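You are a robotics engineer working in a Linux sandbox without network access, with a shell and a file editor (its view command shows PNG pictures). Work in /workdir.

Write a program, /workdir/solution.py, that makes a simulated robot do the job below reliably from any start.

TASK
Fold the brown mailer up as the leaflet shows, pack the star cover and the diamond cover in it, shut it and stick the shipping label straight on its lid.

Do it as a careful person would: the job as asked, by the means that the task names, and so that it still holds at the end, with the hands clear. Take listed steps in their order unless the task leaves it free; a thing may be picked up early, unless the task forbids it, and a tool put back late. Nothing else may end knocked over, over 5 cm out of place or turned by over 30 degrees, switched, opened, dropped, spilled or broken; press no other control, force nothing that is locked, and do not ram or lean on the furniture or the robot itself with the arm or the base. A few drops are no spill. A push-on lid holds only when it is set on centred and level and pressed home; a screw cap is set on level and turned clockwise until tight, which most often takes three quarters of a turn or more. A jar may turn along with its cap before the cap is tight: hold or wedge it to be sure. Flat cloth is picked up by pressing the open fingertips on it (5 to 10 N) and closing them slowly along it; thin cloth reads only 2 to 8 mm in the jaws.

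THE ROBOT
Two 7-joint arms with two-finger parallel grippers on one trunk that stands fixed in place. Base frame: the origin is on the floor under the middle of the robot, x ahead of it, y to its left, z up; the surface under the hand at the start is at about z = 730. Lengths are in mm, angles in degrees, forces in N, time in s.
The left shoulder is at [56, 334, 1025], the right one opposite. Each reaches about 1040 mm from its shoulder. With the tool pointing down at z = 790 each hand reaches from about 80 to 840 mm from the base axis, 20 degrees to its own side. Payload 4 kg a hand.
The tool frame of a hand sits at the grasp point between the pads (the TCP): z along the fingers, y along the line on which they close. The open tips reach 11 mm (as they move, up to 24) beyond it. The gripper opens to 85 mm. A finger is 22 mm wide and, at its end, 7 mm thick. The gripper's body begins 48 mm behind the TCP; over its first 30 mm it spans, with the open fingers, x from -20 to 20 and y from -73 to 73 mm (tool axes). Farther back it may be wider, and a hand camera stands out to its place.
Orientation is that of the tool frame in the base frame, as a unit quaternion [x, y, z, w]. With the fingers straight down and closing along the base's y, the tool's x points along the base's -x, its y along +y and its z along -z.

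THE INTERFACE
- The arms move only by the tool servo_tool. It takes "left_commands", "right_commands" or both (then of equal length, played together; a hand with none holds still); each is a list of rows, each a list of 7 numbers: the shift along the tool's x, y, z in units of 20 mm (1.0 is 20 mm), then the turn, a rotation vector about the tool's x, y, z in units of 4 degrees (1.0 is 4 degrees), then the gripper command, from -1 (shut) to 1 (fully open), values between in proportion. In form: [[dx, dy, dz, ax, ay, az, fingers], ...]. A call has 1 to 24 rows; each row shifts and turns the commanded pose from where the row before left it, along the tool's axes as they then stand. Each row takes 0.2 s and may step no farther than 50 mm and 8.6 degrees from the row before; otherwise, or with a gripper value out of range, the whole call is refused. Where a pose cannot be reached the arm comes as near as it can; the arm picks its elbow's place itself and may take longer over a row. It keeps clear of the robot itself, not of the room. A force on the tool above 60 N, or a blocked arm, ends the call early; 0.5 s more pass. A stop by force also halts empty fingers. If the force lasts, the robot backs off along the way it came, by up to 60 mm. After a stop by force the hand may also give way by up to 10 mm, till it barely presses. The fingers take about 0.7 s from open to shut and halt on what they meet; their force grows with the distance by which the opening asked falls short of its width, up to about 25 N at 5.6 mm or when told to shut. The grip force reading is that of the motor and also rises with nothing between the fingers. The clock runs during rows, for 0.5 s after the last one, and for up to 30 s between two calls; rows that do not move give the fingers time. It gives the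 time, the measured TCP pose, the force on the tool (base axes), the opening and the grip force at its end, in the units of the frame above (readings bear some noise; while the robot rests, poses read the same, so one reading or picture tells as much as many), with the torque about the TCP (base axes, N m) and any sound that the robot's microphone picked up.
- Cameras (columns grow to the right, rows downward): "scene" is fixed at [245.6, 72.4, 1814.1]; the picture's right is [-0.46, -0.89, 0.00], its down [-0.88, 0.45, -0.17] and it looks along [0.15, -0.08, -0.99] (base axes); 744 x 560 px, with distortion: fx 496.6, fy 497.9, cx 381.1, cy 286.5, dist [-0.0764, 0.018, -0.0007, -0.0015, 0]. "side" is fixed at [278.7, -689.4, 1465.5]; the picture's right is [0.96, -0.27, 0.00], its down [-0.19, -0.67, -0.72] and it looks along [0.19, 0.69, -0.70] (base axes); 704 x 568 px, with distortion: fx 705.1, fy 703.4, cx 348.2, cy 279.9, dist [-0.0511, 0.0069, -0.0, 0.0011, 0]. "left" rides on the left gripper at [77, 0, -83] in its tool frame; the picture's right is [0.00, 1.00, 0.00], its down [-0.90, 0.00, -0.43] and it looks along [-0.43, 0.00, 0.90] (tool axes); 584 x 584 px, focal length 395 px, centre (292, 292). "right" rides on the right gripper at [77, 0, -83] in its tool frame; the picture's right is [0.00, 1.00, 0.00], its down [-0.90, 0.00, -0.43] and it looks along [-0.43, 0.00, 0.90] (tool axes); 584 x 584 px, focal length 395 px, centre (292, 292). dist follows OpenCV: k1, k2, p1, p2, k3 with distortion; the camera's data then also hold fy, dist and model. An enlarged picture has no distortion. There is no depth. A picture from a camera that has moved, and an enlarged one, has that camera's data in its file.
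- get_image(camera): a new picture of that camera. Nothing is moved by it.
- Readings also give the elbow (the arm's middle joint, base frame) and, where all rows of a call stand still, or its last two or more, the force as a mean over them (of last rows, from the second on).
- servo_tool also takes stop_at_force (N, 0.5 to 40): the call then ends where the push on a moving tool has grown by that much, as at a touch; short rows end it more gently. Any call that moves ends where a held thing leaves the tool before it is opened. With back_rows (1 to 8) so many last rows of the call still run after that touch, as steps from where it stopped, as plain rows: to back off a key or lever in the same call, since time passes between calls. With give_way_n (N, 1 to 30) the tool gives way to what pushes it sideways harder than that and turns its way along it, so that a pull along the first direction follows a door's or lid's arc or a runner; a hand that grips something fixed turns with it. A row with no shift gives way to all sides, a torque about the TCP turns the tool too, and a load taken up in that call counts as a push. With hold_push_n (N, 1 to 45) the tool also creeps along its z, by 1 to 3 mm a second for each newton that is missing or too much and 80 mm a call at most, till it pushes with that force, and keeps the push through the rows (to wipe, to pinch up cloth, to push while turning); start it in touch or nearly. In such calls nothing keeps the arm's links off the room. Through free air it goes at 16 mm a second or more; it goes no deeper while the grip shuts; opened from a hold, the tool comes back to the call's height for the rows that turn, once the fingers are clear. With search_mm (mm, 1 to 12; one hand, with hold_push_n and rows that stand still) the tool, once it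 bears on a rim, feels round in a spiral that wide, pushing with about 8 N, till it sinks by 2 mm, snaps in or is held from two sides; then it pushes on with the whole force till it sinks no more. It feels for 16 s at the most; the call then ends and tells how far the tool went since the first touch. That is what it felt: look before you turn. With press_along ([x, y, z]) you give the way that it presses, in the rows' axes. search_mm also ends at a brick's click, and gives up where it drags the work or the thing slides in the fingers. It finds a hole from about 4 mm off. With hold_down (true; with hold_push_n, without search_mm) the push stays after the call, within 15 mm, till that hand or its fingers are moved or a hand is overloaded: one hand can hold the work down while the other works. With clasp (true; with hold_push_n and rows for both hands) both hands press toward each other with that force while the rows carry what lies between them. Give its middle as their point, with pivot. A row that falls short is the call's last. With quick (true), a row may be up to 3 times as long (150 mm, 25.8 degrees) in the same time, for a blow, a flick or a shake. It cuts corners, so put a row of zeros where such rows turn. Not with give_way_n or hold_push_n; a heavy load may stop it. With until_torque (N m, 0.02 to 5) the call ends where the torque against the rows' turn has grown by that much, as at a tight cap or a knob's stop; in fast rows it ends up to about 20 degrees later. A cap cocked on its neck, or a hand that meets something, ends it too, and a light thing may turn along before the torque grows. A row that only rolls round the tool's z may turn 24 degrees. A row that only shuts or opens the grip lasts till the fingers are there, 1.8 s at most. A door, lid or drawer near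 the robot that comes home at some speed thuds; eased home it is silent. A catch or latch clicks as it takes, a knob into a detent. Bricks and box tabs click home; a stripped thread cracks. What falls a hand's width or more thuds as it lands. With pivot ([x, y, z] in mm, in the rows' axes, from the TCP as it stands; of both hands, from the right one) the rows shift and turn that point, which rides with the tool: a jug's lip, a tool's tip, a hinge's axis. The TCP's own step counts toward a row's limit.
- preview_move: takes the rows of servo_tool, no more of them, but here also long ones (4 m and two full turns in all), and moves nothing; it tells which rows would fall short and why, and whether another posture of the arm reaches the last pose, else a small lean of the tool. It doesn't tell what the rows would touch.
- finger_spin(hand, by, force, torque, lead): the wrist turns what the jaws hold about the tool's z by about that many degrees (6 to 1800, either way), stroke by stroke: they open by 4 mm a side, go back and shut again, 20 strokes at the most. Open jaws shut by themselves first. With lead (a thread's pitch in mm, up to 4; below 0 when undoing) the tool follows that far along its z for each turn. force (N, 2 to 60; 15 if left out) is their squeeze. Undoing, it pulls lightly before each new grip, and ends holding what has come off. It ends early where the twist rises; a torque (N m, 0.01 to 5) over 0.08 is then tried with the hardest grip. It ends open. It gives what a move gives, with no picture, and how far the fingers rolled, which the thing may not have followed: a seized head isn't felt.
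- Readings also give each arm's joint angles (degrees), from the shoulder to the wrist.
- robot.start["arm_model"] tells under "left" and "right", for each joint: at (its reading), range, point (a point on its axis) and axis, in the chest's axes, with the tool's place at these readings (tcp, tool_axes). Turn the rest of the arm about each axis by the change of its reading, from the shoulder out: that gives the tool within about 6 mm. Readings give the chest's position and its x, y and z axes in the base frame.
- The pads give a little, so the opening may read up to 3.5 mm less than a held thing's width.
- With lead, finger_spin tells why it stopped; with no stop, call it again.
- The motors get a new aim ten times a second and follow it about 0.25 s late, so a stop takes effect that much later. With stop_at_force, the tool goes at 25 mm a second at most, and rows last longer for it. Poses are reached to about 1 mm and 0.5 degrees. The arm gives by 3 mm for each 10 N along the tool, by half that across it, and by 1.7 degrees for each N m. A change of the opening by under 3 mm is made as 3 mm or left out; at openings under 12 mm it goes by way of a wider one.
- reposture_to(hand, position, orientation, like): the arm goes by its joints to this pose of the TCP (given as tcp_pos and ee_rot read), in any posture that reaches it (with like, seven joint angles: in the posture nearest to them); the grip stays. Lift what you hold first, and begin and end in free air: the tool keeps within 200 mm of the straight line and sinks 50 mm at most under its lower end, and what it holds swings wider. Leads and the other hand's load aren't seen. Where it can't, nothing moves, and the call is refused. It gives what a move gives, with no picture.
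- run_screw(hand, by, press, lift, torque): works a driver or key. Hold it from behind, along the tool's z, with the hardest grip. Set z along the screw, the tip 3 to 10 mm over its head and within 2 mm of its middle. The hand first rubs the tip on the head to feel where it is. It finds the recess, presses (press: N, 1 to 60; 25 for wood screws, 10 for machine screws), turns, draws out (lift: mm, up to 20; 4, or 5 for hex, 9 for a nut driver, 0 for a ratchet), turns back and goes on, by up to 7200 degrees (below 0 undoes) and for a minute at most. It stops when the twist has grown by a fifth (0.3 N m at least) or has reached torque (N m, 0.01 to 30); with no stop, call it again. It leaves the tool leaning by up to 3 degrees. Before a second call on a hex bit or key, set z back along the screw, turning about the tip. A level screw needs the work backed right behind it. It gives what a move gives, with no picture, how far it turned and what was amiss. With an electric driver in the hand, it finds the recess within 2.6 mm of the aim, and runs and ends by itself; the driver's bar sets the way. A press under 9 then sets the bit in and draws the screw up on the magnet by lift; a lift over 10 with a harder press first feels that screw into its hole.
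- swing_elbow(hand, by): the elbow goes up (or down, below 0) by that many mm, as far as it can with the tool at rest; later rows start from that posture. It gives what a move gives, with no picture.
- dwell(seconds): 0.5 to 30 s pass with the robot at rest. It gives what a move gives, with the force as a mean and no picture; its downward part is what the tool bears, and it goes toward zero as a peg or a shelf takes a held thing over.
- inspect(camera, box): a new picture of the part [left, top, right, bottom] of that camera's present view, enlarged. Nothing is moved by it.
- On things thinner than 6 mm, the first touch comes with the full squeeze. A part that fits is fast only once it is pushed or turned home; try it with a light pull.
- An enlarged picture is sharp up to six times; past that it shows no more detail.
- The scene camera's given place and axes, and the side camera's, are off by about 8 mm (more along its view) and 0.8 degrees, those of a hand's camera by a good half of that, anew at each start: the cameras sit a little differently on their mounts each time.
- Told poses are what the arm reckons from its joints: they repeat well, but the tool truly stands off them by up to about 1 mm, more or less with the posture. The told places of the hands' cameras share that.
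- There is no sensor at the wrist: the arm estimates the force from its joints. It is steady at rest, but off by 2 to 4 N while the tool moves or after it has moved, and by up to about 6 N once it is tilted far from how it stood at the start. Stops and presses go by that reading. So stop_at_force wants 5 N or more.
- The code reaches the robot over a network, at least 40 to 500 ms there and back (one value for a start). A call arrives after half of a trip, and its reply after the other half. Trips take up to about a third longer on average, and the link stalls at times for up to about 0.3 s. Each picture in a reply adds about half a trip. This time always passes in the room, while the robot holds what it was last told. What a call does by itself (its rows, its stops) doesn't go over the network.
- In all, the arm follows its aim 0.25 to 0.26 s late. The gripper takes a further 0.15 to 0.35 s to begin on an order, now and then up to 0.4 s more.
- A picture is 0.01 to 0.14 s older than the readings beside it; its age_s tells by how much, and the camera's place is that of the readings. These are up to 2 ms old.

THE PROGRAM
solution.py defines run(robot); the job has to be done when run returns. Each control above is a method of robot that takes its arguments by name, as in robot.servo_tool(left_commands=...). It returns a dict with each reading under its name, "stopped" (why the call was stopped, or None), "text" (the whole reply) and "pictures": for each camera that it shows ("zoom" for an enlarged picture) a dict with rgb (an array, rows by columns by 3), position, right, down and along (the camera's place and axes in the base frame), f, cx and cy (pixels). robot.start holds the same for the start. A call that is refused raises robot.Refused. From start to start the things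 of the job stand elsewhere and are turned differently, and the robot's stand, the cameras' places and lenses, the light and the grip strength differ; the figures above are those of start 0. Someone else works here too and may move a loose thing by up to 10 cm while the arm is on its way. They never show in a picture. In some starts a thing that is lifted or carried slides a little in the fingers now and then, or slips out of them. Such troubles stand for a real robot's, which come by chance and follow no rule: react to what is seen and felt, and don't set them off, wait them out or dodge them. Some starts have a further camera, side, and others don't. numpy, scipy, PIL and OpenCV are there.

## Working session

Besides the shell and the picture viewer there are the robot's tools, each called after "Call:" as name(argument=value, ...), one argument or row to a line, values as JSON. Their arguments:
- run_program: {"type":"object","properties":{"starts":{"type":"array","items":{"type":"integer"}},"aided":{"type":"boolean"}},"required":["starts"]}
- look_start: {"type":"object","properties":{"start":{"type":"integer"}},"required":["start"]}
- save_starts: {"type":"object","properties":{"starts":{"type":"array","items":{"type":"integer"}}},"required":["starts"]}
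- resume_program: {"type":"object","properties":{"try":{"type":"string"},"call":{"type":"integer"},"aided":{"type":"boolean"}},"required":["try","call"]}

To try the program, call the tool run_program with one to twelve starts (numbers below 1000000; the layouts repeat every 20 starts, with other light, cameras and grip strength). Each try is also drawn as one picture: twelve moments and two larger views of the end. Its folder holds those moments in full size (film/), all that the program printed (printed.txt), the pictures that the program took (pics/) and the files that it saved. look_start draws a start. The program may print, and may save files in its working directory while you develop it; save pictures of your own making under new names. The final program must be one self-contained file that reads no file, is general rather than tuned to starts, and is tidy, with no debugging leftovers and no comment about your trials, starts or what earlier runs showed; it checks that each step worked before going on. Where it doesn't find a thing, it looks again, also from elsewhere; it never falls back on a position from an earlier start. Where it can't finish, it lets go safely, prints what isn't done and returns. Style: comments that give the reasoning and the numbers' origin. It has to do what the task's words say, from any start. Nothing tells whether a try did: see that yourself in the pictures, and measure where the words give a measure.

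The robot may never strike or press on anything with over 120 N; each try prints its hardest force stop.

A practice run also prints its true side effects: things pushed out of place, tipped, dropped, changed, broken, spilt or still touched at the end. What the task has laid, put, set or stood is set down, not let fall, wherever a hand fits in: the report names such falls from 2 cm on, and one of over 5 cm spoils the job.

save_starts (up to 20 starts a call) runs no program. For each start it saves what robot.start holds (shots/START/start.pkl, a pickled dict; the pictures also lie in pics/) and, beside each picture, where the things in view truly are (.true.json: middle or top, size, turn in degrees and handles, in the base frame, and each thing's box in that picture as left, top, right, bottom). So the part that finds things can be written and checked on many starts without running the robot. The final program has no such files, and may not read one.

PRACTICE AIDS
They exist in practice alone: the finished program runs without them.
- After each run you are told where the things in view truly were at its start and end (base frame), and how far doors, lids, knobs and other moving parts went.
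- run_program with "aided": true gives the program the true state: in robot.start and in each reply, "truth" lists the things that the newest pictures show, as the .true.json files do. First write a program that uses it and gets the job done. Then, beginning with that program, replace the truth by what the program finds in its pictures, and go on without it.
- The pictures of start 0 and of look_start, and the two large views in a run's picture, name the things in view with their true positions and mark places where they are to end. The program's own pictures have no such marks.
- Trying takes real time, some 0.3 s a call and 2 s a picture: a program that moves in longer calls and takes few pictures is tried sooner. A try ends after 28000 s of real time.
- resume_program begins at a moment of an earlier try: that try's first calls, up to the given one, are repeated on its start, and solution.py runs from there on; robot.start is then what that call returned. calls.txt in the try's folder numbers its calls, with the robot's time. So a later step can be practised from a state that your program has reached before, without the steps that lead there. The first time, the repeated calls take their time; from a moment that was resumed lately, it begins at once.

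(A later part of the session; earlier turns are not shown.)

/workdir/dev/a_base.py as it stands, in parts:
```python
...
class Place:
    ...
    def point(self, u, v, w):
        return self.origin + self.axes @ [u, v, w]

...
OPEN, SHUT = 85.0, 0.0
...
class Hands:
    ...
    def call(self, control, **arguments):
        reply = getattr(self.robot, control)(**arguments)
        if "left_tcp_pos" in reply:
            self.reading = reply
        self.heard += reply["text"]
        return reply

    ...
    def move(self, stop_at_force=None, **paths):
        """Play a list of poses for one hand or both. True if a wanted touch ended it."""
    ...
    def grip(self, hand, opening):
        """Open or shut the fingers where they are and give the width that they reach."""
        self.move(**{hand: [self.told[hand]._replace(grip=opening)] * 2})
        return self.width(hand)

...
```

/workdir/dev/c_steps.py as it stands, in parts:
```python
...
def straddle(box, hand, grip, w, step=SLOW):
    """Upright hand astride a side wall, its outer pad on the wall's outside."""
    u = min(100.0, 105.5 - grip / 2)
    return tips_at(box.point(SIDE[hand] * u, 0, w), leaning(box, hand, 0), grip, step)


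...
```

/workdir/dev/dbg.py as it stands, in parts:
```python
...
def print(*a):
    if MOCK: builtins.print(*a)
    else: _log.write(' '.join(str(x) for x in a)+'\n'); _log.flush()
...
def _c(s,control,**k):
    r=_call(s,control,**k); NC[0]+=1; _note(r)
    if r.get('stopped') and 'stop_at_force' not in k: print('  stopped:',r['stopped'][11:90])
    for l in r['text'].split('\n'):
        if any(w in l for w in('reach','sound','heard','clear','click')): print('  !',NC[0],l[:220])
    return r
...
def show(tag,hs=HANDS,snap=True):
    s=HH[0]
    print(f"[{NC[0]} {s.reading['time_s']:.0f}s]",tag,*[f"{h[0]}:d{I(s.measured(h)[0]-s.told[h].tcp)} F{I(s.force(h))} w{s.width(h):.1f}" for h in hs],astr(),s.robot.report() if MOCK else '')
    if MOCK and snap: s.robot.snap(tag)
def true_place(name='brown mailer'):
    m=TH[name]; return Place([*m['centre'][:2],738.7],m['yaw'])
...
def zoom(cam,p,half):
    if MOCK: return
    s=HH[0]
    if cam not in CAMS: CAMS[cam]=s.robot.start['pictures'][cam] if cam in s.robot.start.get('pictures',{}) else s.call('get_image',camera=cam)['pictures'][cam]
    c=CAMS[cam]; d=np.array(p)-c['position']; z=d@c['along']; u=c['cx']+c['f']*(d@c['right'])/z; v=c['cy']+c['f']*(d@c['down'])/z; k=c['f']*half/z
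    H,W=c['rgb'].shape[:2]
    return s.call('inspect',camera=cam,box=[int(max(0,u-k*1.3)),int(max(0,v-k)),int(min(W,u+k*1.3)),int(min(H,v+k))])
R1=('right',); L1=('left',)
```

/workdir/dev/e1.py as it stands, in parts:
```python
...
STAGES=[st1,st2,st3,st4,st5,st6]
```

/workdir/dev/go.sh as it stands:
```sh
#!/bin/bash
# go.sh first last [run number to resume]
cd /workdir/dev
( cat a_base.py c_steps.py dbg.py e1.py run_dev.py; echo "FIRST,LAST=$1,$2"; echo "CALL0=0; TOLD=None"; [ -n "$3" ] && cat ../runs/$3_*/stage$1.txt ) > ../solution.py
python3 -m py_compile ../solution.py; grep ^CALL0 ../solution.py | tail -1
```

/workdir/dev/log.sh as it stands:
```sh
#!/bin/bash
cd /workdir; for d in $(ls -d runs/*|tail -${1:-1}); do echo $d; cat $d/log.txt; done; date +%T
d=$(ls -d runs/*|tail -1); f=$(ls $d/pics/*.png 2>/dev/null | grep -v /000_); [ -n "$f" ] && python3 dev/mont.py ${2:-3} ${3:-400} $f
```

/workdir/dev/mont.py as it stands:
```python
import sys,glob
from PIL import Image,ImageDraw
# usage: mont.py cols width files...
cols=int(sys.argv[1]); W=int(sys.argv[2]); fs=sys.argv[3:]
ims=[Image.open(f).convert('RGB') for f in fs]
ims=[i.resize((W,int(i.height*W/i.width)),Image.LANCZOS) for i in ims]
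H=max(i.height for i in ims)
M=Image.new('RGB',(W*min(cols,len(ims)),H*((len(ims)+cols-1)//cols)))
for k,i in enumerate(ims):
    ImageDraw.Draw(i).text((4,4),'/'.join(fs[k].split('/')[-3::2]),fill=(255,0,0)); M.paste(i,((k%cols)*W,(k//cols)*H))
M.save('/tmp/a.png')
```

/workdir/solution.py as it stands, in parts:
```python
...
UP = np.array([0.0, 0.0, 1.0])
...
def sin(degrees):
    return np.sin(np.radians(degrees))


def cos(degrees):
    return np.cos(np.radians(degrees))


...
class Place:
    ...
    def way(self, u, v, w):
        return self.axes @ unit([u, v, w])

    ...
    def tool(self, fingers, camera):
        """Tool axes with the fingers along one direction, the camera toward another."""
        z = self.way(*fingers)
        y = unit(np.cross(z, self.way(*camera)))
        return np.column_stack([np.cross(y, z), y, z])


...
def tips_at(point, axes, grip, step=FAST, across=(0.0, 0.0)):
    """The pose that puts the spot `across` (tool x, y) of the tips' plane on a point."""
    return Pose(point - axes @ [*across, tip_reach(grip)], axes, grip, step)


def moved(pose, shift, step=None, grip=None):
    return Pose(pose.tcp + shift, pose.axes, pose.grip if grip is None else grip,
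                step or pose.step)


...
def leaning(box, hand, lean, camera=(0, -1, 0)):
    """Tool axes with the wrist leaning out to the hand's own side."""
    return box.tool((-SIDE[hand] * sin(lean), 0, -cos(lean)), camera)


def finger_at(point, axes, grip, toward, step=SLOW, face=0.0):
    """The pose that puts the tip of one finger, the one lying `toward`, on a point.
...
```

```bash
/workdir/dev/log.sh | cut -c1-200 | tail -n +6
```

```text
[16 50s] pinned l:d0,1,-2 F-3,1,-5 w0.0 r:d0,1,11 F-5,-4,28 w85.7 bw=38 fw=82 lbe=8 llw=3 low=0 l=0 M=[486,-19,740]-91t0 
[17 53s] second push l:d12,4,15 F11,7,24 w0.0 r:d1,2,11 F-5,-3,26 w86.0 bw=142 lbe=-13 llw=1 l=-41 M=[485,-19,740]-91t0 
[19 68s] back up l:d0,1,0 F-2,0,-2 w0.0 r:d0,2,11 F-4,-3,27 w86.0 bw=82 
--- stage 2 ends at call 19
[22 77s] astride l:d0,1,0 F-3,0,-2 w43.9 lbe=139 l=-25 
[23 80s] deep l:d0,0,0 F1,2,-2 w16.3 bw=87 lbe=159 M=[486,-19,740]-91t0 
[24 83s] ear l:d0,0,0 F-2,-1,0 w39.4 bw=83 lbe=87 rbe=-13 M=[486,-19,740]-90t0 
[25 89s] astride l:d0,0,-1 F-1,0,-1 w43.5 fw=80 lfe=139 
[26 92s] deep l:d0,0,-1 F-3,-1,-2 w16.0 fw=87 lfe=159 
[27 96s] ear l:d0,0,-1 F-1,1,-2 w40.8 fw=82 lfe=89 M=[486,-19,740]-91t0 
  stopped: row 4 (right hand): the held thing left the tool; the commanded pose is now the
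[30 104s] swapped l:d-1,0,9 F-8,5,19 w53.7 r:d0,0,1 F-1,2,0 w0.0  
[31 110s] astride r:d0,0,0 F-3,2,1 w43.9 bw=81 rbe=138 
[32 113s] deep r:d0,0,0 F-2,1,0 w16.3 bw=87 rbe=159 
[33 116s] ear r:d0,0,-1 F0,3,0 w40.1 bw=83 rbe=87 
[34 121s] astride r:d1,0,0 F-2,3,1 w44.5 rfe=138 
[35 124s] deep r:d1,1,-1 F-1,2,1 w16.0 fw=87 rfe=159 
[36 127s] ear r:d0,0,-1 F-1,3,0 w40.1 fw=82 rfe=88 M=[487,-19,740]-91t0 
--- stage 3 ends at call 36
  stopped: row 4 (left hand): the held thing left the tool; the commanded pose is now the 
[38 130s] free  
[40 135s] ears pinched l:d0,1,0 F-1,-1,-2 w3.1 lbe=89 
[41 136s] ears down 12 l:d-1,0,9 F-7,-2,16 w3.1 bw=86 fw=85 
[42 137s] ears down 18 l:d-2,0,8 F-10,0,15 w2.7 bw=92 fw=91 
[43 138s] ears down 24 l:d-2,0,13 F-11,2,27 w2.7  
[44 139s] ears down 13 l:d-1,0,2 F-2,-1,1 w2.7 M=[487,-19,741]-91t0 
--- stage 4 ends at call 44
[46 142s] under l:d0,1,2 F-2,0,0 w3.1 r:d-1,0,0 F-1,1,0 w0.0 low=18 M=[487,-13,773]-91t18 
[47 144s] ramp l:d1,1,3 F-3,0,3 w3.1 r:d-1,0,0 F-2,1,1 w0.0 low=6 riw=6 row=44 rwt=6 M=[488,-19,742]-91t1 
[48 148s] turned l:d1,2,3 F0,0,2 w2.7 r:d0,0,1 F0,1,1 w37.7 rbe=89 riw=4 row=71 bw~=92 fw~=93 M=[487,-18,741]-91t0 
[49 149s] roll 105 95 l:d1,1,3 F0,0,2 w2.7 r:d-1,0,1 F-2,2,0 w38.1 rfe=90 row=88 
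[50 150s] roll 84 90 l:d1,2,3 F0,-1,3 w2.7 r:d0,0,0 F-2,0,3 w38.1 riw=12 row=90 rwt=25 M=[488,-17,741]-91t0 
--- stage 5 ends at call 50
[51 151s] roll 70 76 r:d0,-1,1 F-1,1,2 w42.2 rwt=60 M=[488,-17,740]-91t0 
[52 152s] roll 64 60 r:d0,0,4 F-1,0,9 w43.5 riw=29 rwt=66 
[53 154s] g42 w50 r:d0,0,3 F2,-1,6 w43.5 riw=48 
  stopped: row 3 (right hand): the held thing left the tool; the commanded pose is now the
[55 157s] g32 w44 r:d0,1,2 F1,0,5 w32.0 riw=66 
  stopped: row 3 (right hand): the held thing left the tool; the commanded pose is now the
[57 159s] g22 w38 r:d0,0,1 F0,0,4 w22.8 riw=82 rwt=71 M=[488,-18,741]-91t0 
[58 161s] g22 w18 r:d0,0,1 F1,0,2 w22.8 riw=89 rwt=75 
[59 167s] g0.0 w18 r:d-1,0,0 F0,1,0 w9.2 lbe=91 lfe=91 riw=111 rwt=69 M=[487,-17,741]-91t0 
[60 168s] squeezed l:d0,1,4 F0,-2,0 w2.7 r:d-1,0,0 F0,1,0 w9.2 M=[487,-17,740]-91t0 
--- stage 6 ends at call 63
16:26:22
```

```bash
cd /workdir/dev
cat >> e1.py <<'E'
def st7(H):
    M=true_place()
    for w in (14,10,6,16):
        H.move(right=[straddle(M,'right',SHUT,w,2)]); show(f'w{w}',R1)
    print(H.reading['text'][-900:]); print([k for k in H.reading])
    H.grip('right',30); show('open',R1); H.move(right=[straddle(M,'right',30,110,20)]); show('up',R1); H.call('get_image',camera='right'); zoom('scene',M.point(90,0,30),70)
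STAGES.append(st7)
E
./go.sh 6 7 022
```

```text
CALL0=63
```

Call:
resume_program(
  try="022_start3",
  call=63,
  aided=true,
)

```text
start 3: the program ran to its end; ended at 177 s after 9 calls; force stops 0; side effects: po box left front ear is still touched; po box left back ear is still touched; picture: runs/023_start3/film.png
truly, at the start (base frame, mm): brown mailer middle [447.0, -30.0, 740.0], turned -90.0 degrees; star cover middle [477.0, 260.0, 748.0], turned -90.0 degrees; brown mailer inside top [451.0, -30.0, 742.0], turned -90.0 degrees; diamond cover middle [477.0, 350.0, 748.0], turned -90.0 degrees; shipping label middle [471.0, -365.0, 814.0], turned -90.0 degrees; brown mailer right back ear middle [535.0, -155.0, 740.0], turned to 0.0 degrees (shut 90.0, open 0.0); brown mailer left inner wall middle [447.0, 174.0, 740.0], turned to 0.0 degrees (shut 90.0, open 0.0); brown mailer left wall top middle [447.0, 140.0, 740.0], turned to 0.0 degrees (shut 90.0, open 0.0); brown mailer right outer wall middle [447.0, -165.0, 740.0], turned to -0.0 degrees (shut 90.0, open 0.0); brown mailer left back ear middle [535.0, 95.0, 740.0], turned to 0.0 degrees (shut 90.0, open 0.0); brown mailer right lid wing middle [624.0, -145.0, 740.0], turned to 0.0 degrees (shut 90.0, open 0.0); brown mailer left outer wall middle [447.0, 105.0, 740.0], turned to -0.0 degrees (shut 90.0, open 0.0); brown mailer right wall top middle [447.0, -200.0, 740.0], turned to 0.0 degrees (shut 90.0, open 0.0); brown mailer back wall middle [536.0, -30.0, 740.0], turned to -0.0 degrees (shut 90.0, open 0.0); white work board middle [532.0, -30.0, 734.0], turned -90.0 degrees; brown mailer right inner wall middle [447.0, -234.0, 740.0], turned to 0.0 degrees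 (shut 90.0, open 0.0)
truly, at the end (base frame, mm): brown mailer middle [488.0, -18.0, 740.0], turned -91.0 degrees; star cover middle [477.0, 260.0, 748.0], turned -90.0 degrees; brown mailer inside top [492.0, -18.0, 742.0], turned -91.0 degrees; diamond cover middle [477.0, 350.0, 748.0], turned -90.0 degrees; shipping label middle [472.0, -365.0, 814.0], turned -90.0 degrees; brown mailer left front ear middle [458.0, 83.0, 770.0], turned to 90.0 degrees (shut 90.0, open 0.0); brown mailer left back ear middle [520.0, 82.0, 770.0], turned to 90.0 degrees (shut 90.0, open 0.0); brown mailer left outer wall middle [489.0, 117.0, 744.0], turned to 5.7 degrees (shut 90.0, open 0.0); brown mailer right inner wall middle [487.0, -131.0, 808.0], turned to 65.6 degrees (shut 90.0, open 0.0); brown mailer left wall top middle [490.0, 152.0, 747.0], turned to 1.1 degrees (shut 90.0, open 0.0); brown mailer right lid wing middle [566.0, -134.0, 855.0], turned to 0.1 degrees (shut 90.0, open 0.0); brown mailer right wall top middle [486.0, -160.0, 793.0], turned to 41.1 degrees (shut 90.0, open 0.0); brown mailer left inner wall middle [490.0, 186.0, 751.0], turned to -0.0 degrees (shut 90.0, open 0.0); brown mailer right front ear middle [455.0, -118.0, 770.0], turned to 87.7 degrees (shut 90.0, open 0.0); brown mailer right back ear middle [518.0, -119.0, 770.0], turned to 87.7 degrees (shut 90.0, open 0.0); brown mailer right outer wall middle [487.0, -141.0, 765.0], turned to 51.6 degrees (shut 90.0, open 0.0)
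truly, parts that move: brown mailer right back ear turns from 90 (shut) to 0 (open) degrees: 0 at the start, -28.1 to 158.7 on the way, 87.7 at the end; brown mailer left inner wall turns from 90 (shut) to 0 (open) degrees: 0 at the start, 0 to 0 on the way, -0 at the end; brown mailer left wall top turns from 90 (shut) to 0 (open) degrees: 0 at the start, 0 to 1.2 on the way, 1.1 at the end; brown mailer right outer wall turns from 90 (shut) to 0 (open) degrees: -0 at the start, -0 to 90.4 on the way, 51.6 at the end; brown mailer left back ear turns from 90 (shut) to 0 (open) degrees: 0 at the start, -28.1 to 158.6 on the way, 90 at the end; brown mailer right lid wing turns from 90 (shut) to 0 (open) degrees: 0 at the start, 0 to 0.1 on the way, 0.1 at the end; brown mailer left outer wall turns from 90 (shut) to 0 (open) degrees: -0 at the start, -0 to 18.5 on the way, 5.7 at the end; brown mailer right wall top turns from 90 (shut) to 0 (open) degrees: 0 at the start, 0 to 75.1 on the way, 41.1 at the end
```

```bash
/workdir/dev/log.sh 1 2 500| cut -c1-600
```

```text
runs/023_start3
[64 170s] w14 r:d1,0,4 F-1,0,8 w9.2 lbe=90 lfe=90 low=6 rbe=90 rfe=90 riw=111 row=90 rwt=69 bw~=91 fw~=93 M=[487,-17,740]-91t0 
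[65 171s] w10 r:d1,0,8 F-4,-2,17 w9.2  
[66 172s] w6 r:d1,0,10 F-3,-2,20 w9.2  
[67 173s] w16 r:d0,0,0 F1,0,0 w9.2 riw=109 rwt=71 M=[487,-17,741]-91t0 
time_s: 173.3
left_tcp_pos: [483.8, 82.3, 772.2]
left_ee_rot: [0.006, 0.965, -0.002, 0.261]
left_contact_force: [0.4, -0.8, -0.5]
left_wrist_torque: [0.3, 0.15, 0.12]
left_gripper_width: 2.7
left_gripper_force: 28.5
left_joint angles: [71.7, 47.8, 42.2, 123.9, 54.0, -10.8, 79.0]
left_elbow: [166.0, 32.9, 1304.2]
right_tcp_pos: [485.6, -117.1, 778.6]
right_ee_rot: [0.009, 1.0, 0.0, 0.002]
right_contact_force: [1.2, 0.3, 0.5]
right_wrist_torque: [-0.31, 0.17, 0.01]
right_gripper_width: 9.2
right_gripper_force: 14.7
right_joint angles: [-1.9, 53.1, -47.6, 98.9, 49.5, 51.2, 111.4]
right_elbow: [393.1, -348.0, 1280.9]
right joints allow a turn about the tool's z of: [360.0, -80.0]
chest position: [0.0, 0.1, 1024.7]
chest axes: [[1.0, 0.0, 0.0], [0.0, 1.0, 0.0], [0.0, 0.0, 1.0]]
['stopped', 'text', 'time_s', 'left_tcp_pos', 'left_ee_rot', 'left_contact_force', 'left_wrist_torque', 'left_gripper_width', 'left_gripper_force', 'left_joint angles', 'left_elbow', 'right_tcp_pos', 'right_ee_rot', 'right_contact_force', 'right_wrist_torque', 'right_gripper_width', 'right_gripper_force', 'right_joint angles', 'right_elbow', "right joints allow a turn about the tool's z of", 'chest position', 'chest axes', 'truth', 'pictures']
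[68 175s] open r:d0,0,0 F1,2,0 w30.9 riw=101 rwt=65 M=[487,-18,741]-91t0 
[69 176s] up r:d0,0,0 F0,1,-1 w30.3 rbe=88 rfe=88 riw=66 row=52 rwt=41 M=[488,-18,741]-91t0 
--- stage 7 ends at call 72
16:35:11
```

```bash
cd /workdir/dev; python3 - <<'E'
s=open('e1.py').read()
s=s[:s.index('def st7')]+'''def st7(H):
    M=true_place(); print({k:v['rgb'].shape for k,v in H.reading['pictures'].items()})
    def foot(g,u,lean=-14,w=14): return finger_at(M.point(u,0,w),leaning(M,'right',lean),g,M.way(-1,0,0),3)
    for g,u in ((22,91),(19,94),(16,96),(13,97)):
        H.move(right=[foot(g,u)]*2); show(f'g{g} u{u}',R1); print({k:v['rgb'].shape for k,v in H.reading['pictures'].items()})
        if 'click' in H.heard: break
    else:
        H.move(right=[straddle(M,'right',16,25)])
        ax=M.tool((0,sin(40),-cos(40)),(0,-1,0))
        for w in (36,28,22,16):
            H.move(right=[tips_at(M.point(100,28,w),ax,13,4)]); show(f'palm {w}',R1)
    print(H.reading['text'][:200])
    H.grip('right',30); show('open',R1); H.move(right=[moved(H.told['right'],95*UP,20)]); show('up',R1)
STAGES.append(st7)
'''
open('e1.py','w').write(s)
E
./go.sh 6 7 >/dev/null; echo "CALL0=58" >> ../solution.py
```

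```text
(no output)
```

Call:
resume_program(
  try="022_start3",
  call=58,
  aided=true,
)

```text
start 3: the program ran to its end; ended at 178 s after 12 calls; force stops 0; side effects: po box left front ear is still touched; po box left back ear is still touched; picture: runs/024_start3/film.png
truly, at the start (base frame, mm): brown mailer middle [447.0, -30.0, 740.0], turned -90.0 degrees; star cover middle [477.0, 260.0, 748.0], turned -90.0 degrees; brown mailer inside top [451.0, -30.0, 742.0], turned -90.0 degrees; diamond cover middle [477.0, 350.0, 748.0], turned -90.0 degrees; shipping label middle [471.0, -365.0, 814.0], turned -90.0 degrees; brown mailer right back ear middle [535.0, -155.0, 740.0], turned to 0.0 degrees (shut 90.0, open 0.0); brown mailer left inner wall middle [447.0, 174.0, 740.0], turned to 0.0 degrees (shut 90.0, open 0.0); brown mailer left wall top middle [447.0, 140.0, 740.0], turned to 0.0 degrees (shut 90.0, open 0.0); brown mailer right outer wall middle [447.0, -165.0, 740.0], turned to -0.0 degrees (shut 90.0, open 0.0); brown mailer left back ear middle [535.0, 95.0, 740.0], turned to 0.0 degrees (shut 90.0, open 0.0); brown mailer right lid wing middle [624.0, -145.0, 740.0], turned to 0.0 degrees (shut 90.0, open 0.0); brown mailer left outer wall middle [447.0, 105.0, 740.0], turned to -0.0 degrees (shut 90.0, open 0.0); brown mailer right wall top middle [447.0, -200.0, 740.0], turned to 0.0 degrees (shut 90.0, open 0.0); brown mailer back wall middle [536.0, -30.0, 740.0], turned to -0.0 degrees (shut 90.0, open 0.0); white work board middle [532.0, -30.0, 734.0], turned -90.0 degrees; brown mailer right inner wall middle [447.0, -234.0, 740.0], turned to 0.0 degrees (shut 90.0, open 0.0)
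truly, at the end (base frame, mm): brown mailer middle [488.0, -19.0, 741.0], turned -91.0 degrees; star cover middle [477.0, 260.0, 748.0], turned -90.0 degrees; brown mailer inside top [492.0, -19.0, 742.0], turned -91.0 degrees; diamond cover middle [477.0, 350.0, 748.0], turned -90.0 degrees; shipping label middle [472.0, -365.0, 814.0], turned -90.0 degrees; brown mailer left front ear middle [458.0, 82.0, 770.0], turned to 89.9 degrees (shut 90.0, open 0.0); brown mailer left back ear middle [520.0, 81.0, 770.0], turned to 89.9 degrees (shut 90.0, open 0.0); brown mailer left outer wall middle [489.0, 116.0, 744.0], turned to 5.7 degrees (shut 90.0, open 0.0); brown mailer right inner wall middle [487.0, -132.0, 808.0], turned to 65.6 degrees (shut 90.0, open 0.0); brown mailer right lid wing middle [566.0, -135.0, 855.0], turned to 0.1 degrees (shut 90.0, open 0.0); brown mailer left wall top middle [490.0, 151.0, 747.0], turned to 1.1 degrees (shut 90.0, open 0.0); brown mailer right wall top middle [486.0, -161.0, 794.0], turned to 41.3 degrees (shut 90.0, open 0.0); brown mailer right back ear middle [518.0, -120.0, 770.0], turned to 87.8 degrees (shut 90.0, open 0.0); brown mailer left inner wall middle [490.0, 185.0, 751.0], turned to -0.0 degrees (shut 90.0, open 0.0); brown mailer right outer wall middle [486.0, -142.0, 765.0], turned to 51.7 degrees (shut 90.0, open 0.0); brown mailer right front ear middle [455.0, -119.0, 770.0], turned to 87.7 degrees (shut 90.0, open 0.0)
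truly, parts that move: brown mailer right back ear turns from 90 (shut) to 0 (open) degrees: 0 at the start, -28.1 to 158.7 on the way, 87.8 at the end; brown mailer left inner wall turns from 90 (shut) to 0 (open) degrees: 0 at the start, 0 to 0 on the way, -0 at the end; brown mailer left wall top turns from 90 (shut) to 0 (open) degrees: 0 at the start, 0 to 1.2 on the way, 1.1 at the end; brown mailer right outer wall turns from 90 (shut) to 0 (open) degrees: -0 at the start, -0 to 90.4 on the way, 51.7 at the end; brown mailer left back ear turns from 90 (shut) to 0 (open) degrees: 0 at the start, -28.1 to 158.6 on the way, 89.9 at the end; brown mailer right lid wing turns from 90 (shut) to 0 (open) degrees: 0 at the start, 0 to 0.1 on the way, 0.1 at the end; brown mailer left outer wall turns from 90 (shut) to 0 (open) degrees: -0 at the start, -0 to 18.5 on the way, 5.7 at the end; brown mailer right wall top turns from 90 (shut) to 0 (open) degrees: 0 at the start, 0 to 75.1 on the way, 41.3 at the end
```

```bash
/workdir/dev/log.sh 1 2 500| cut -c1-300; ls /workdir/runs/024*/pics /workdir/runs/022*/pics
```

```text
runs/024_start3
{}
[59 162s] g22 u91 r:d0,0,1 F0,0,3 w23.5 lbe=90 lfe=90 low=6 rbe=90 rfe=90 riw=104 row=90 rwt=70 bw~=91 fw~=92 M=[488,-18,740]-91t0 
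{}
[60 164s] g19 u94 r:d0,-1,0 F0,0,4 w18.4 riw=110 M=[488,-17,740]-91t0 
{}
[61 165s] g16 u96 r:d1,0,0 F0,1,2 w18.4 M=[488,-18,740]-91t0 
{}
[62 167s] g13 u97 r:d0,0,1 F0,-3,3 w18.4 M=[488,-17,741]-91t0 
{}
  stopped: row 2 (right hand): the held thing left the tool; the commanded pose is now the
[65 171s] palm 36 r:d-1,0,0 F-1,0,0 w11.9 riw=113 rwt=63 M=[492,-19,742]-88t1 
[66 172s] palm 28 r:d0,0,1 F-1,-1,3 w11.9 riw=111 rwt=65 bw~=93 M=[491,-19,741]-89t0 
[67 173s] palm 22 r:d-1,0,0 F0,0,2 w11.6 rwt=67 M=[490,-19,741]-90t0 
[68 174s] palm 16 r:d0,0,4 F-2,0,10 w11.9 riw=108 rwt=70 
time_s: 174.1
left_tcp_pos: [484.0, 81.7, 772.4]
left_ee_rot: [0.004, 0.965, 0.0, 0.262]
left_contact_force: [-1.7, 1.2, -1.6]
left_wrist_torque: [0.21, -0.48, 0.1]
left_gripper_width: 3.1
left_grippe
[69 176s] open r:d0,0,4 F-1,0,2 w29.9 riw=100 rwt=67 bw~=91 M=[489,-19,740]-90t0 
[70 178s] up r:d0,0,0 F2,0,-1 w29.9 rbe=88 rfe=88 riw=66 row=52 rwt=41 M=[488,-19,741]-91t0 
--- stage 7 ends at call 70
16:42:07
/workdir/runs/022_start3/pics:
085_side.json
085_side.png
086_zoom.json
086_zoom.png
087_right.json
087_right.pngls: cannot access '/workdir/runs/024*/pics': No such file or directory
```

```bash
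cd /workdir; python3 dev/mont.py 2 560 runs/022*/pics/086_zoom.png runs/022*/pics/087_right.png; ls runs/024*/ runs/024*/film; tail -12 runs/024*/calls.txt | cut -c1-150
```

```text
runs/024_start3/:
calls.txt
film
film.png
log.txt
printed.txt
solution.py
stage7.txt

runs/024_start3/film:
00_20s.png
01_33s.png
02_50s.png
03_71s.png
04_83s.png
05_96s.png
06_104s.png
07_121s.png
08_136s.png
09_151s.png
10_168s.png
11_178s.png
59 162.5 s servo_tool
60 163.5 s servo_tool
61 164.9 s servo_tool
62 166.8 s servo_tool
63 167.9 s servo_tool
64 168.7 s servo_tool
65 171.1 s servo_tool
66 172.1 s servo_tool
67 173.1 s servo_tool
68 174.1 s servo_tool
69 175.9 s servo_tool
70 177.5 s servo_tool
```

View /tmp/a.png

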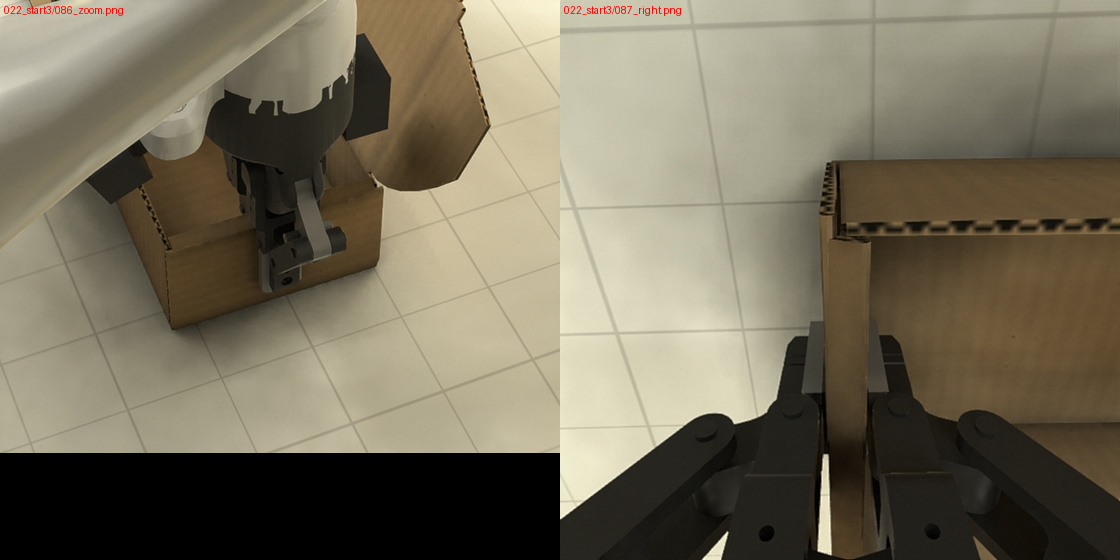

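```bash
cd /workdir/dev; python3 - <<'E'
s=open('e1.py').read()
s=s[:s.index('def st7')]+'''def st7(H):
    M=true_place(); H.told['right']=H.told['right']._replace(grip=13)
    ax=M.tool((0,sin(40),-cos(40)),(0,-1,0))
    for w in (12,6):
        H.move(right=[tips_at(M.point(98.5,26,w),ax,13,4)]); show(f'palm {w}')
    H.grip('left',30); show('released')
    H.move(right=[tips_at(M.point(98.5,26,0),ax,13,4)]); show(f'palm 0')
    H.grip('right',SHUT); show('squeezed')
    H.move(right=[tips_at(M.point(98.5,26,20),ax,SHUT,4)]); show(f'palm 20')
    H.grip('right',30); show('open',R1); H.move(right=[moved(H.told['right'],95*UP,20)]); show('up',R1)
STAGES.append(st7)
'''
open('e1.py','w').write(s)
E
./go.sh 6 7 >/dev/null; echo "CALL0=68" >> ../solution.py
```

```text
(no output)
```

Call:
resume_program(
  try="024_start3",
  call=68,
  aided=true,
)

```text
start 3: the program ran to its end; ended at 185 s after 8 calls; force stops 0; side effects: none; picture: runs/025_start3/film.png
truly, at the start (base frame, mm): brown mailer middle [447.0, -30.0, 740.0], turned -90.0 degrees; star cover middle [477.0, 260.0, 748.0], turned -90.0 degrees; brown mailer inside top [451.0, -30.0, 742.0], turned -90.0 degrees; diamond cover middle [477.0, 350.0, 748.0], turned -90.0 degrees; shipping label middle [471.0, -365.0, 814.0], turned -90.0 degrees; brown mailer right back ear middle [535.0, -155.0, 740.0], turned to 0.0 degrees (shut 90.0, open 0.0); brown mailer left inner wall middle [447.0, 174.0, 740.0], turned to 0.0 degrees (shut 90.0, open 0.0); brown mailer left wall top middle [447.0, 140.0, 740.0], turned to 0.0 degrees (shut 90.0, open 0.0); brown mailer right outer wall middle [447.0, -165.0, 740.0], turned to -0.0 degrees (shut 90.0, open 0.0); brown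 mailer left back ear middle [535.0, 95.0, 740.0], turned to 0.0 degrees (shut 90.0, open 0.0); brown mailer right lid wing middle [624.0, -145.0, 740.0], turned to 0.0 degrees (shut 90.0, open 0.0); brown mailer left outer wall middle [447.0, 105.0, 740.0], turned to -0.0 degrees (shut 90.0, open 0.0); brown mailer right wall top middle [447.0, -200.0, 740.0], turned to 0.0 degrees (shut 90.0, open 0.0); brown mailer back wall middle [536.0, -30.0, 740.0], turned to -0.0 degrees (shut 90.0, open 0.0); white work board middle [532.0, -30.0, 734.0], turned -90.0 degrees; brown mailer right inner wall middle [447.0, -234.0, 740.0], turned to 0.0 degrees (shut 90.0, open 0.0)
truly, at the end (base frame, mm): brown mailer middle [489.0, -18.0, 740.0], turned -89.0 degrees; star cover middle [477.0, 260.0, 748.0], turned -90.0 degrees; brown mailer inside top [493.0, -18.0, 742.0], turned -89.0 degrees; diamond cover middle [477.0, 350.0, 748.0], turned -90.0 degrees; shipping label middle [472.0, -365.0, 814.0], turned -90.0 degrees; brown mailer left front ear middle [451.0, 82.0, 773.0], turned to 88.8 degrees (shut 90.0, open 0.0); brown mailer left back ear middle [523.0, 84.0, 773.0], turned to 86.6 degrees (shut 90.0, open 0.0); brown mailer left outer wall middle [487.0, 117.0, 743.0], turned to 5.2 degrees (shut 90.0, open 0.0); brown mailer right wall top middle [491.0, -118.0, 805.0], turned to 72.3 degrees (shut 90.0, open 0.0); brown mailer left wall top middle [486.0, 152.0, 747.0], turned to 1.0 degrees (shut 90.0, open 0.0); brown mailer right lid wing middle [585.0, -132.0, 851.0], turned to 0.1 degrees (shut 90.0, open 0.0); brown mailer right inner wall middle [490.0, -114.0, 775.0], turned to 106.7 degrees (shut 90.0, open 0.0); brown mailer right outer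 wall middle [491.0, -121.0, 772.0], turned to 89.8 degrees (shut 90.0, open 0.0); brown mailer right front ear middle [455.0, -119.0, 773.0], turned to 89.5 degrees (shut 90.0, open 0.0); brown mailer left inner wall middle [485.0, 186.0, 750.0], turned to -0.0 degrees (shut 90.0, open 0.0); brown mailer front wall middle [428.0, -19.0, 772.0], turned to 83.1 degrees (shut 90.0, open 0.0)
truly, parts that move: brown mailer right back ear turns from 90 (shut) to 0 (open) degrees: 0 at the start, 0 to 0 on the way, 0 at the end; brown mailer left inner wall turns from 90 (shut) to 0 (open) degrees: 0 at the start, 0 to 0 on the way, -0 at the end; brown mailer left wall top turns from 90 (shut) to 0 (open) degrees: 0 at the start, 0 to 1.1 on the way, 1 at the end; brown mailer right outer wall turns from 90 (shut) to 0 (open) degrees: -0 at the start, -0 to 90.4 on the way, 89.8 at the end; brown mailer left back ear turns from 90 (shut) to 0 (open) degrees: 0 at the start, 0 to 90.2 on the way, 86.6 at the end; brown mailer right lid wing turns from 90 (shut) to 0 (open) degrees: 0 at the start, 0 to 0.1 on the way, 0.1 at the end; brown mailer left outer wall turns from 90 (shut) to 0 (open) degrees: -0 at the start, -0 to 5.7 on the way, 5.2 at the end; brown mailer right wall top turns from 90 (shut) to 0 (open) degrees: 0 at the start, 0 to 75.1 on the way, 72.3 at the end
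```

```bash
/workdir/dev/log.sh 1 2 500| cut -c1-300
```

```text
runs/025_start3
[69 175s] palm 12 l:d0,0,0 F1,-1,-1 w3.1 r:d-1,0,7 F-7,-3,25 w11.9 lbe=90 lfe=90 low=6 rfe=90 riw=107 row=90 rwt=70 bw~=93 fw~=92 M=[490,-19,740]-90t0 
[70 176s] palm 6 l:d0,0,0 F0,0,-1 w3.1 r:d-1,0,13 F-8,-4,34 w11.9  
[71 178s] released l:d-1,0,0 F-2,0,-2 w29.9 r:d-1,0,13 F-8,-4,35 w11.9 bw=84 lbe=87 fw~=85 
[72 179s] palm 0 l:d-1,0,1 F-2,0,-2 w29.9 r:d-1,0,19 F-10,-6,47 w12.2  
[73 180s] squeezed l:d-1,0,1 F-2,0,-2 w29.9 r:d-1,0,19 F-11,-6,47 w11.2 M=[489,-18,740]-89t0 
[74 182s] palm 20 l:d0,0,0 F-2,0,-2 w29.9 r:d-1,0,0 F-1,1,10 w9.9 rwt=72 M=[489,-18,741]-89t1 
[75 184s] open r:d-1,0,0 F0,1,3 w30.3 M=[489,-18,740]-89t0 
[76 185s] up r:d-1,0,-3 F2,0,0 w30.3 fw=83 bw~=84 
--- stage 7 ends at call 76
16:52:42
```

```bash
cd /workdir/dev; python3 - <<'E'
s=open('e1.py').read()
s=s[:s.index('def st7')]+'''def st7(H):
    M=true_place(); ax=leaning(M,'right',0)
    H.move(right=[tips_at(M.point(98,0,85),ax,SHUT)]*2)
    for w in (67,63,59,55,50,45,80):
        H.move(right=[tips_at(M.point(98,0,w),ax,SHUT,4)]); show(f'press {w}',R1)
    H.move(right=[tips_at(M.point(10,0,75),M.tool((1,0,-1.6),(1,0,0)),OPEN)] if 0 else [tips_at(M.point(200,0,150),ax,SHUT)])
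    zoom('scene',M.point(90,0,30),70)
STAGES.append(st7)
'''
open('e1.py','w').write(s)
s=open('dbg.py').read()
s=s.replace("if any(w in l for w in('reach','sound','heard','clear','click')): print","if control!='get_image' and control!='inspect' and l.strip() and not l.startswith(('time_s','left_','right_','chest','left joints','right joints','stopped')): print")
open('dbg.py','w').write(s)
E
./go.sh 6 7 025
```

```text
CALL0=0; TOLD=Nonecat: '../runs/025_*/stage6.txt': No such file or directory
```

Call:
resume_program(
  try="025_start3",
  call=76,
  aided=true,
)

```text
start 3: the program ran to its end; ended at 198 s after 11 calls; force stops 0; side effects: none; picture: runs/026_start3/film.png
truly, at the start (base frame, mm): brown mailer middle [447.0, -30.0, 740.0], turned -90.0 degrees; star cover middle [477.0, 260.0, 748.0], turned -90.0 degrees; brown mailer inside top [451.0, -30.0, 742.0], turned -90.0 degrees; diamond cover middle [477.0, 350.0, 748.0], turned -90.0 degrees; shipping label middle [471.0, -365.0, 814.0], turned -90.0 degrees; brown mailer right back ear middle [535.0, -155.0, 740.0], turned to 0.0 degrees (shut 90.0, open 0.0); brown mailer left inner wall middle [447.0, 174.0, 740.0], turned to 0.0 degrees (shut 90.0, open 0.0); brown mailer left wall top middle [447.0, 140.0, 740.0], turned to 0.0 degrees (shut 90.0, open 0.0); brown mailer right outer wall middle [447.0, -165.0, 740.0], turned to -0.0 degrees (shut 90.0, open 0.0); brown mailer left back ear middle [535.0, 95.0, 740.0], turned to 0.0 degrees (shut 90.0, open 0.0); brown mailer right lid wing middle [624.0, -145.0, 740.0], turned to 0.0 degrees (shut 90.0, open 0.0); brown mailer left outer wall middle [447.0, 105.0, 740.0], turned to -0.0 degrees (shut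 90.0, open 0.0); brown mailer right wall top middle [447.0, -200.0, 740.0], turned to 0.0 degrees (shut 90.0, open 0.0); brown mailer back wall middle [536.0, -30.0, 740.0], turned to -0.0 degrees (shut 90.0, open 0.0); white work board middle [532.0, -30.0, 734.0], turned -90.0 degrees; brown mailer right inner wall middle [447.0, -234.0, 740.0], turned to 0.0 degrees (shut 90.0, open 0.0)
truly, at the end (base frame, mm): brown mailer middle [489.0, -18.0, 740.0], turned -89.0 degrees; star cover middle [477.0, 260.0, 748.0], turned -90.0 degrees; brown mailer inside top [493.0, -18.0, 742.0], turned -89.0 degrees; diamond cover middle [477.0, 350.0, 748.0], turned -90.0 degrees; shipping label middle [472.0, -365.0, 814.0], turned -90.0 degrees; brown mailer left front ear middle [454.0, 82.0, 772.0], turned to 88.8 degrees (shut 90.0, open 0.0); brown mailer left back ear middle [520.0, 84.0, 772.0], turned to 86.6 degrees (shut 90.0, open 0.0); brown mailer left outer wall middle [487.0, 117.0, 743.0], turned to 5.2 degrees (shut 90.0, open 0.0); brown mailer left wall top middle [486.0, 151.0, 747.0], turned to 1.0 degrees (shut 90.0, open 0.0); brown mailer left inner wall middle [486.0, 185.0, 750.0], turned to -0.0 degrees (shut 90.0, open 0.0); brown mailer front wall middle [430.0, -19.0, 772.0], turned to 87.8 degrees (shut 90.0, open 0.0); brown mailer back wall middle [548.0, -17.0, 772.0], turned to 87.8 degrees (shut 90.0, open 0.0); brown mailer left lid wing middle [572.0, 98.0, 854.0], turned to 1.2 degrees (shut 90.0, open 0.0); white work board middle [533.0, -30.0, 734.0], turned -90.0 degrees; brown mailer right lid wing middle [577.0, -132.0, 854.0], turned to 0.1 degrees (shut 90.0, open 0.0); brown mailer right wall top middle [490.0, -118.0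, 803.0], turned to 93.0 degrees (shut 90.0, open 0.0)
truly, parts that move: brown mailer right back ear turns from 90 (shut) to 0 (open) degrees: 0 at the start, 0 to 0 on the way, 0 at the end; brown mailer left inner wall turns from 90 (shut) to 0 (open) degrees: 0 at the start, 0 to 0 on the way, -0 at the end; brown mailer left wall top turns from 90 (shut) to 0 (open) degrees: 0 at the start, 0 to 1.1 on the way, 1 at the end; brown mailer right outer wall turns from 90 (shut) to 0 (open) degrees: -0 at the start, -0 to 90.4 on the way, 89.6 at the end; brown mailer left back ear turns from 90 (shut) to 0 (open) degrees: 0 at the start, 0 to 89.7 on the way, 86.6 at the end; brown mailer right lid wing turns from 90 (shut) to 0 (open) degrees: 0 at the start, 0 to 0.1 on the way, 0.1 at the end; brown mailer left outer wall turns from 90 (shut) to 0 (open) degrees: -0 at the start, -0 to 5.7 on the way, 5.2 at the end; brown mailer right wall top turns from 90 (shut) to 0 (open) degrees: 0 at the start, 0 to 94.1 on the way, 93 at the end
```

```bash
/workdir/dev/log.sh 1 1 600| cut -c1-300
```

```text
runs/026_start3
[2 189s] press 67 r:d0,1,0 F1,0,3 w0.0 fw=83 lbe=87 lfe=89 low=5 rfe=90 riw=106 row=90 rwt=73 bw~=84 M=[489,-18,740]-89t0 
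[3 190s] press 63 r:d0,0,4 F-2,0,10 w0.0 riw=102 rwt=77 
  ! 4 heard: click, click
[4 191s] press 59 r:d0,0,7 F-3,0,16 w0.0 riw=99 rwt=80 
[5 192s] press 55 r:d0,1,11 F-4,-1,24 w0.0 fw=87 riw=94 rwt=86 bw~=87 
[6 193s] press 50 r:d0,2,15 F-6,-2,32 w0.0 riw=86 rwt=94 
[7 194s] press 45 r:d0,2,20 F-7,-3,40 w0.0  
[8 196s] press 80 r:d-1,0,0 F0,0,0 w0.0  
--- stage 7 ends at call 11
17:00:18
```

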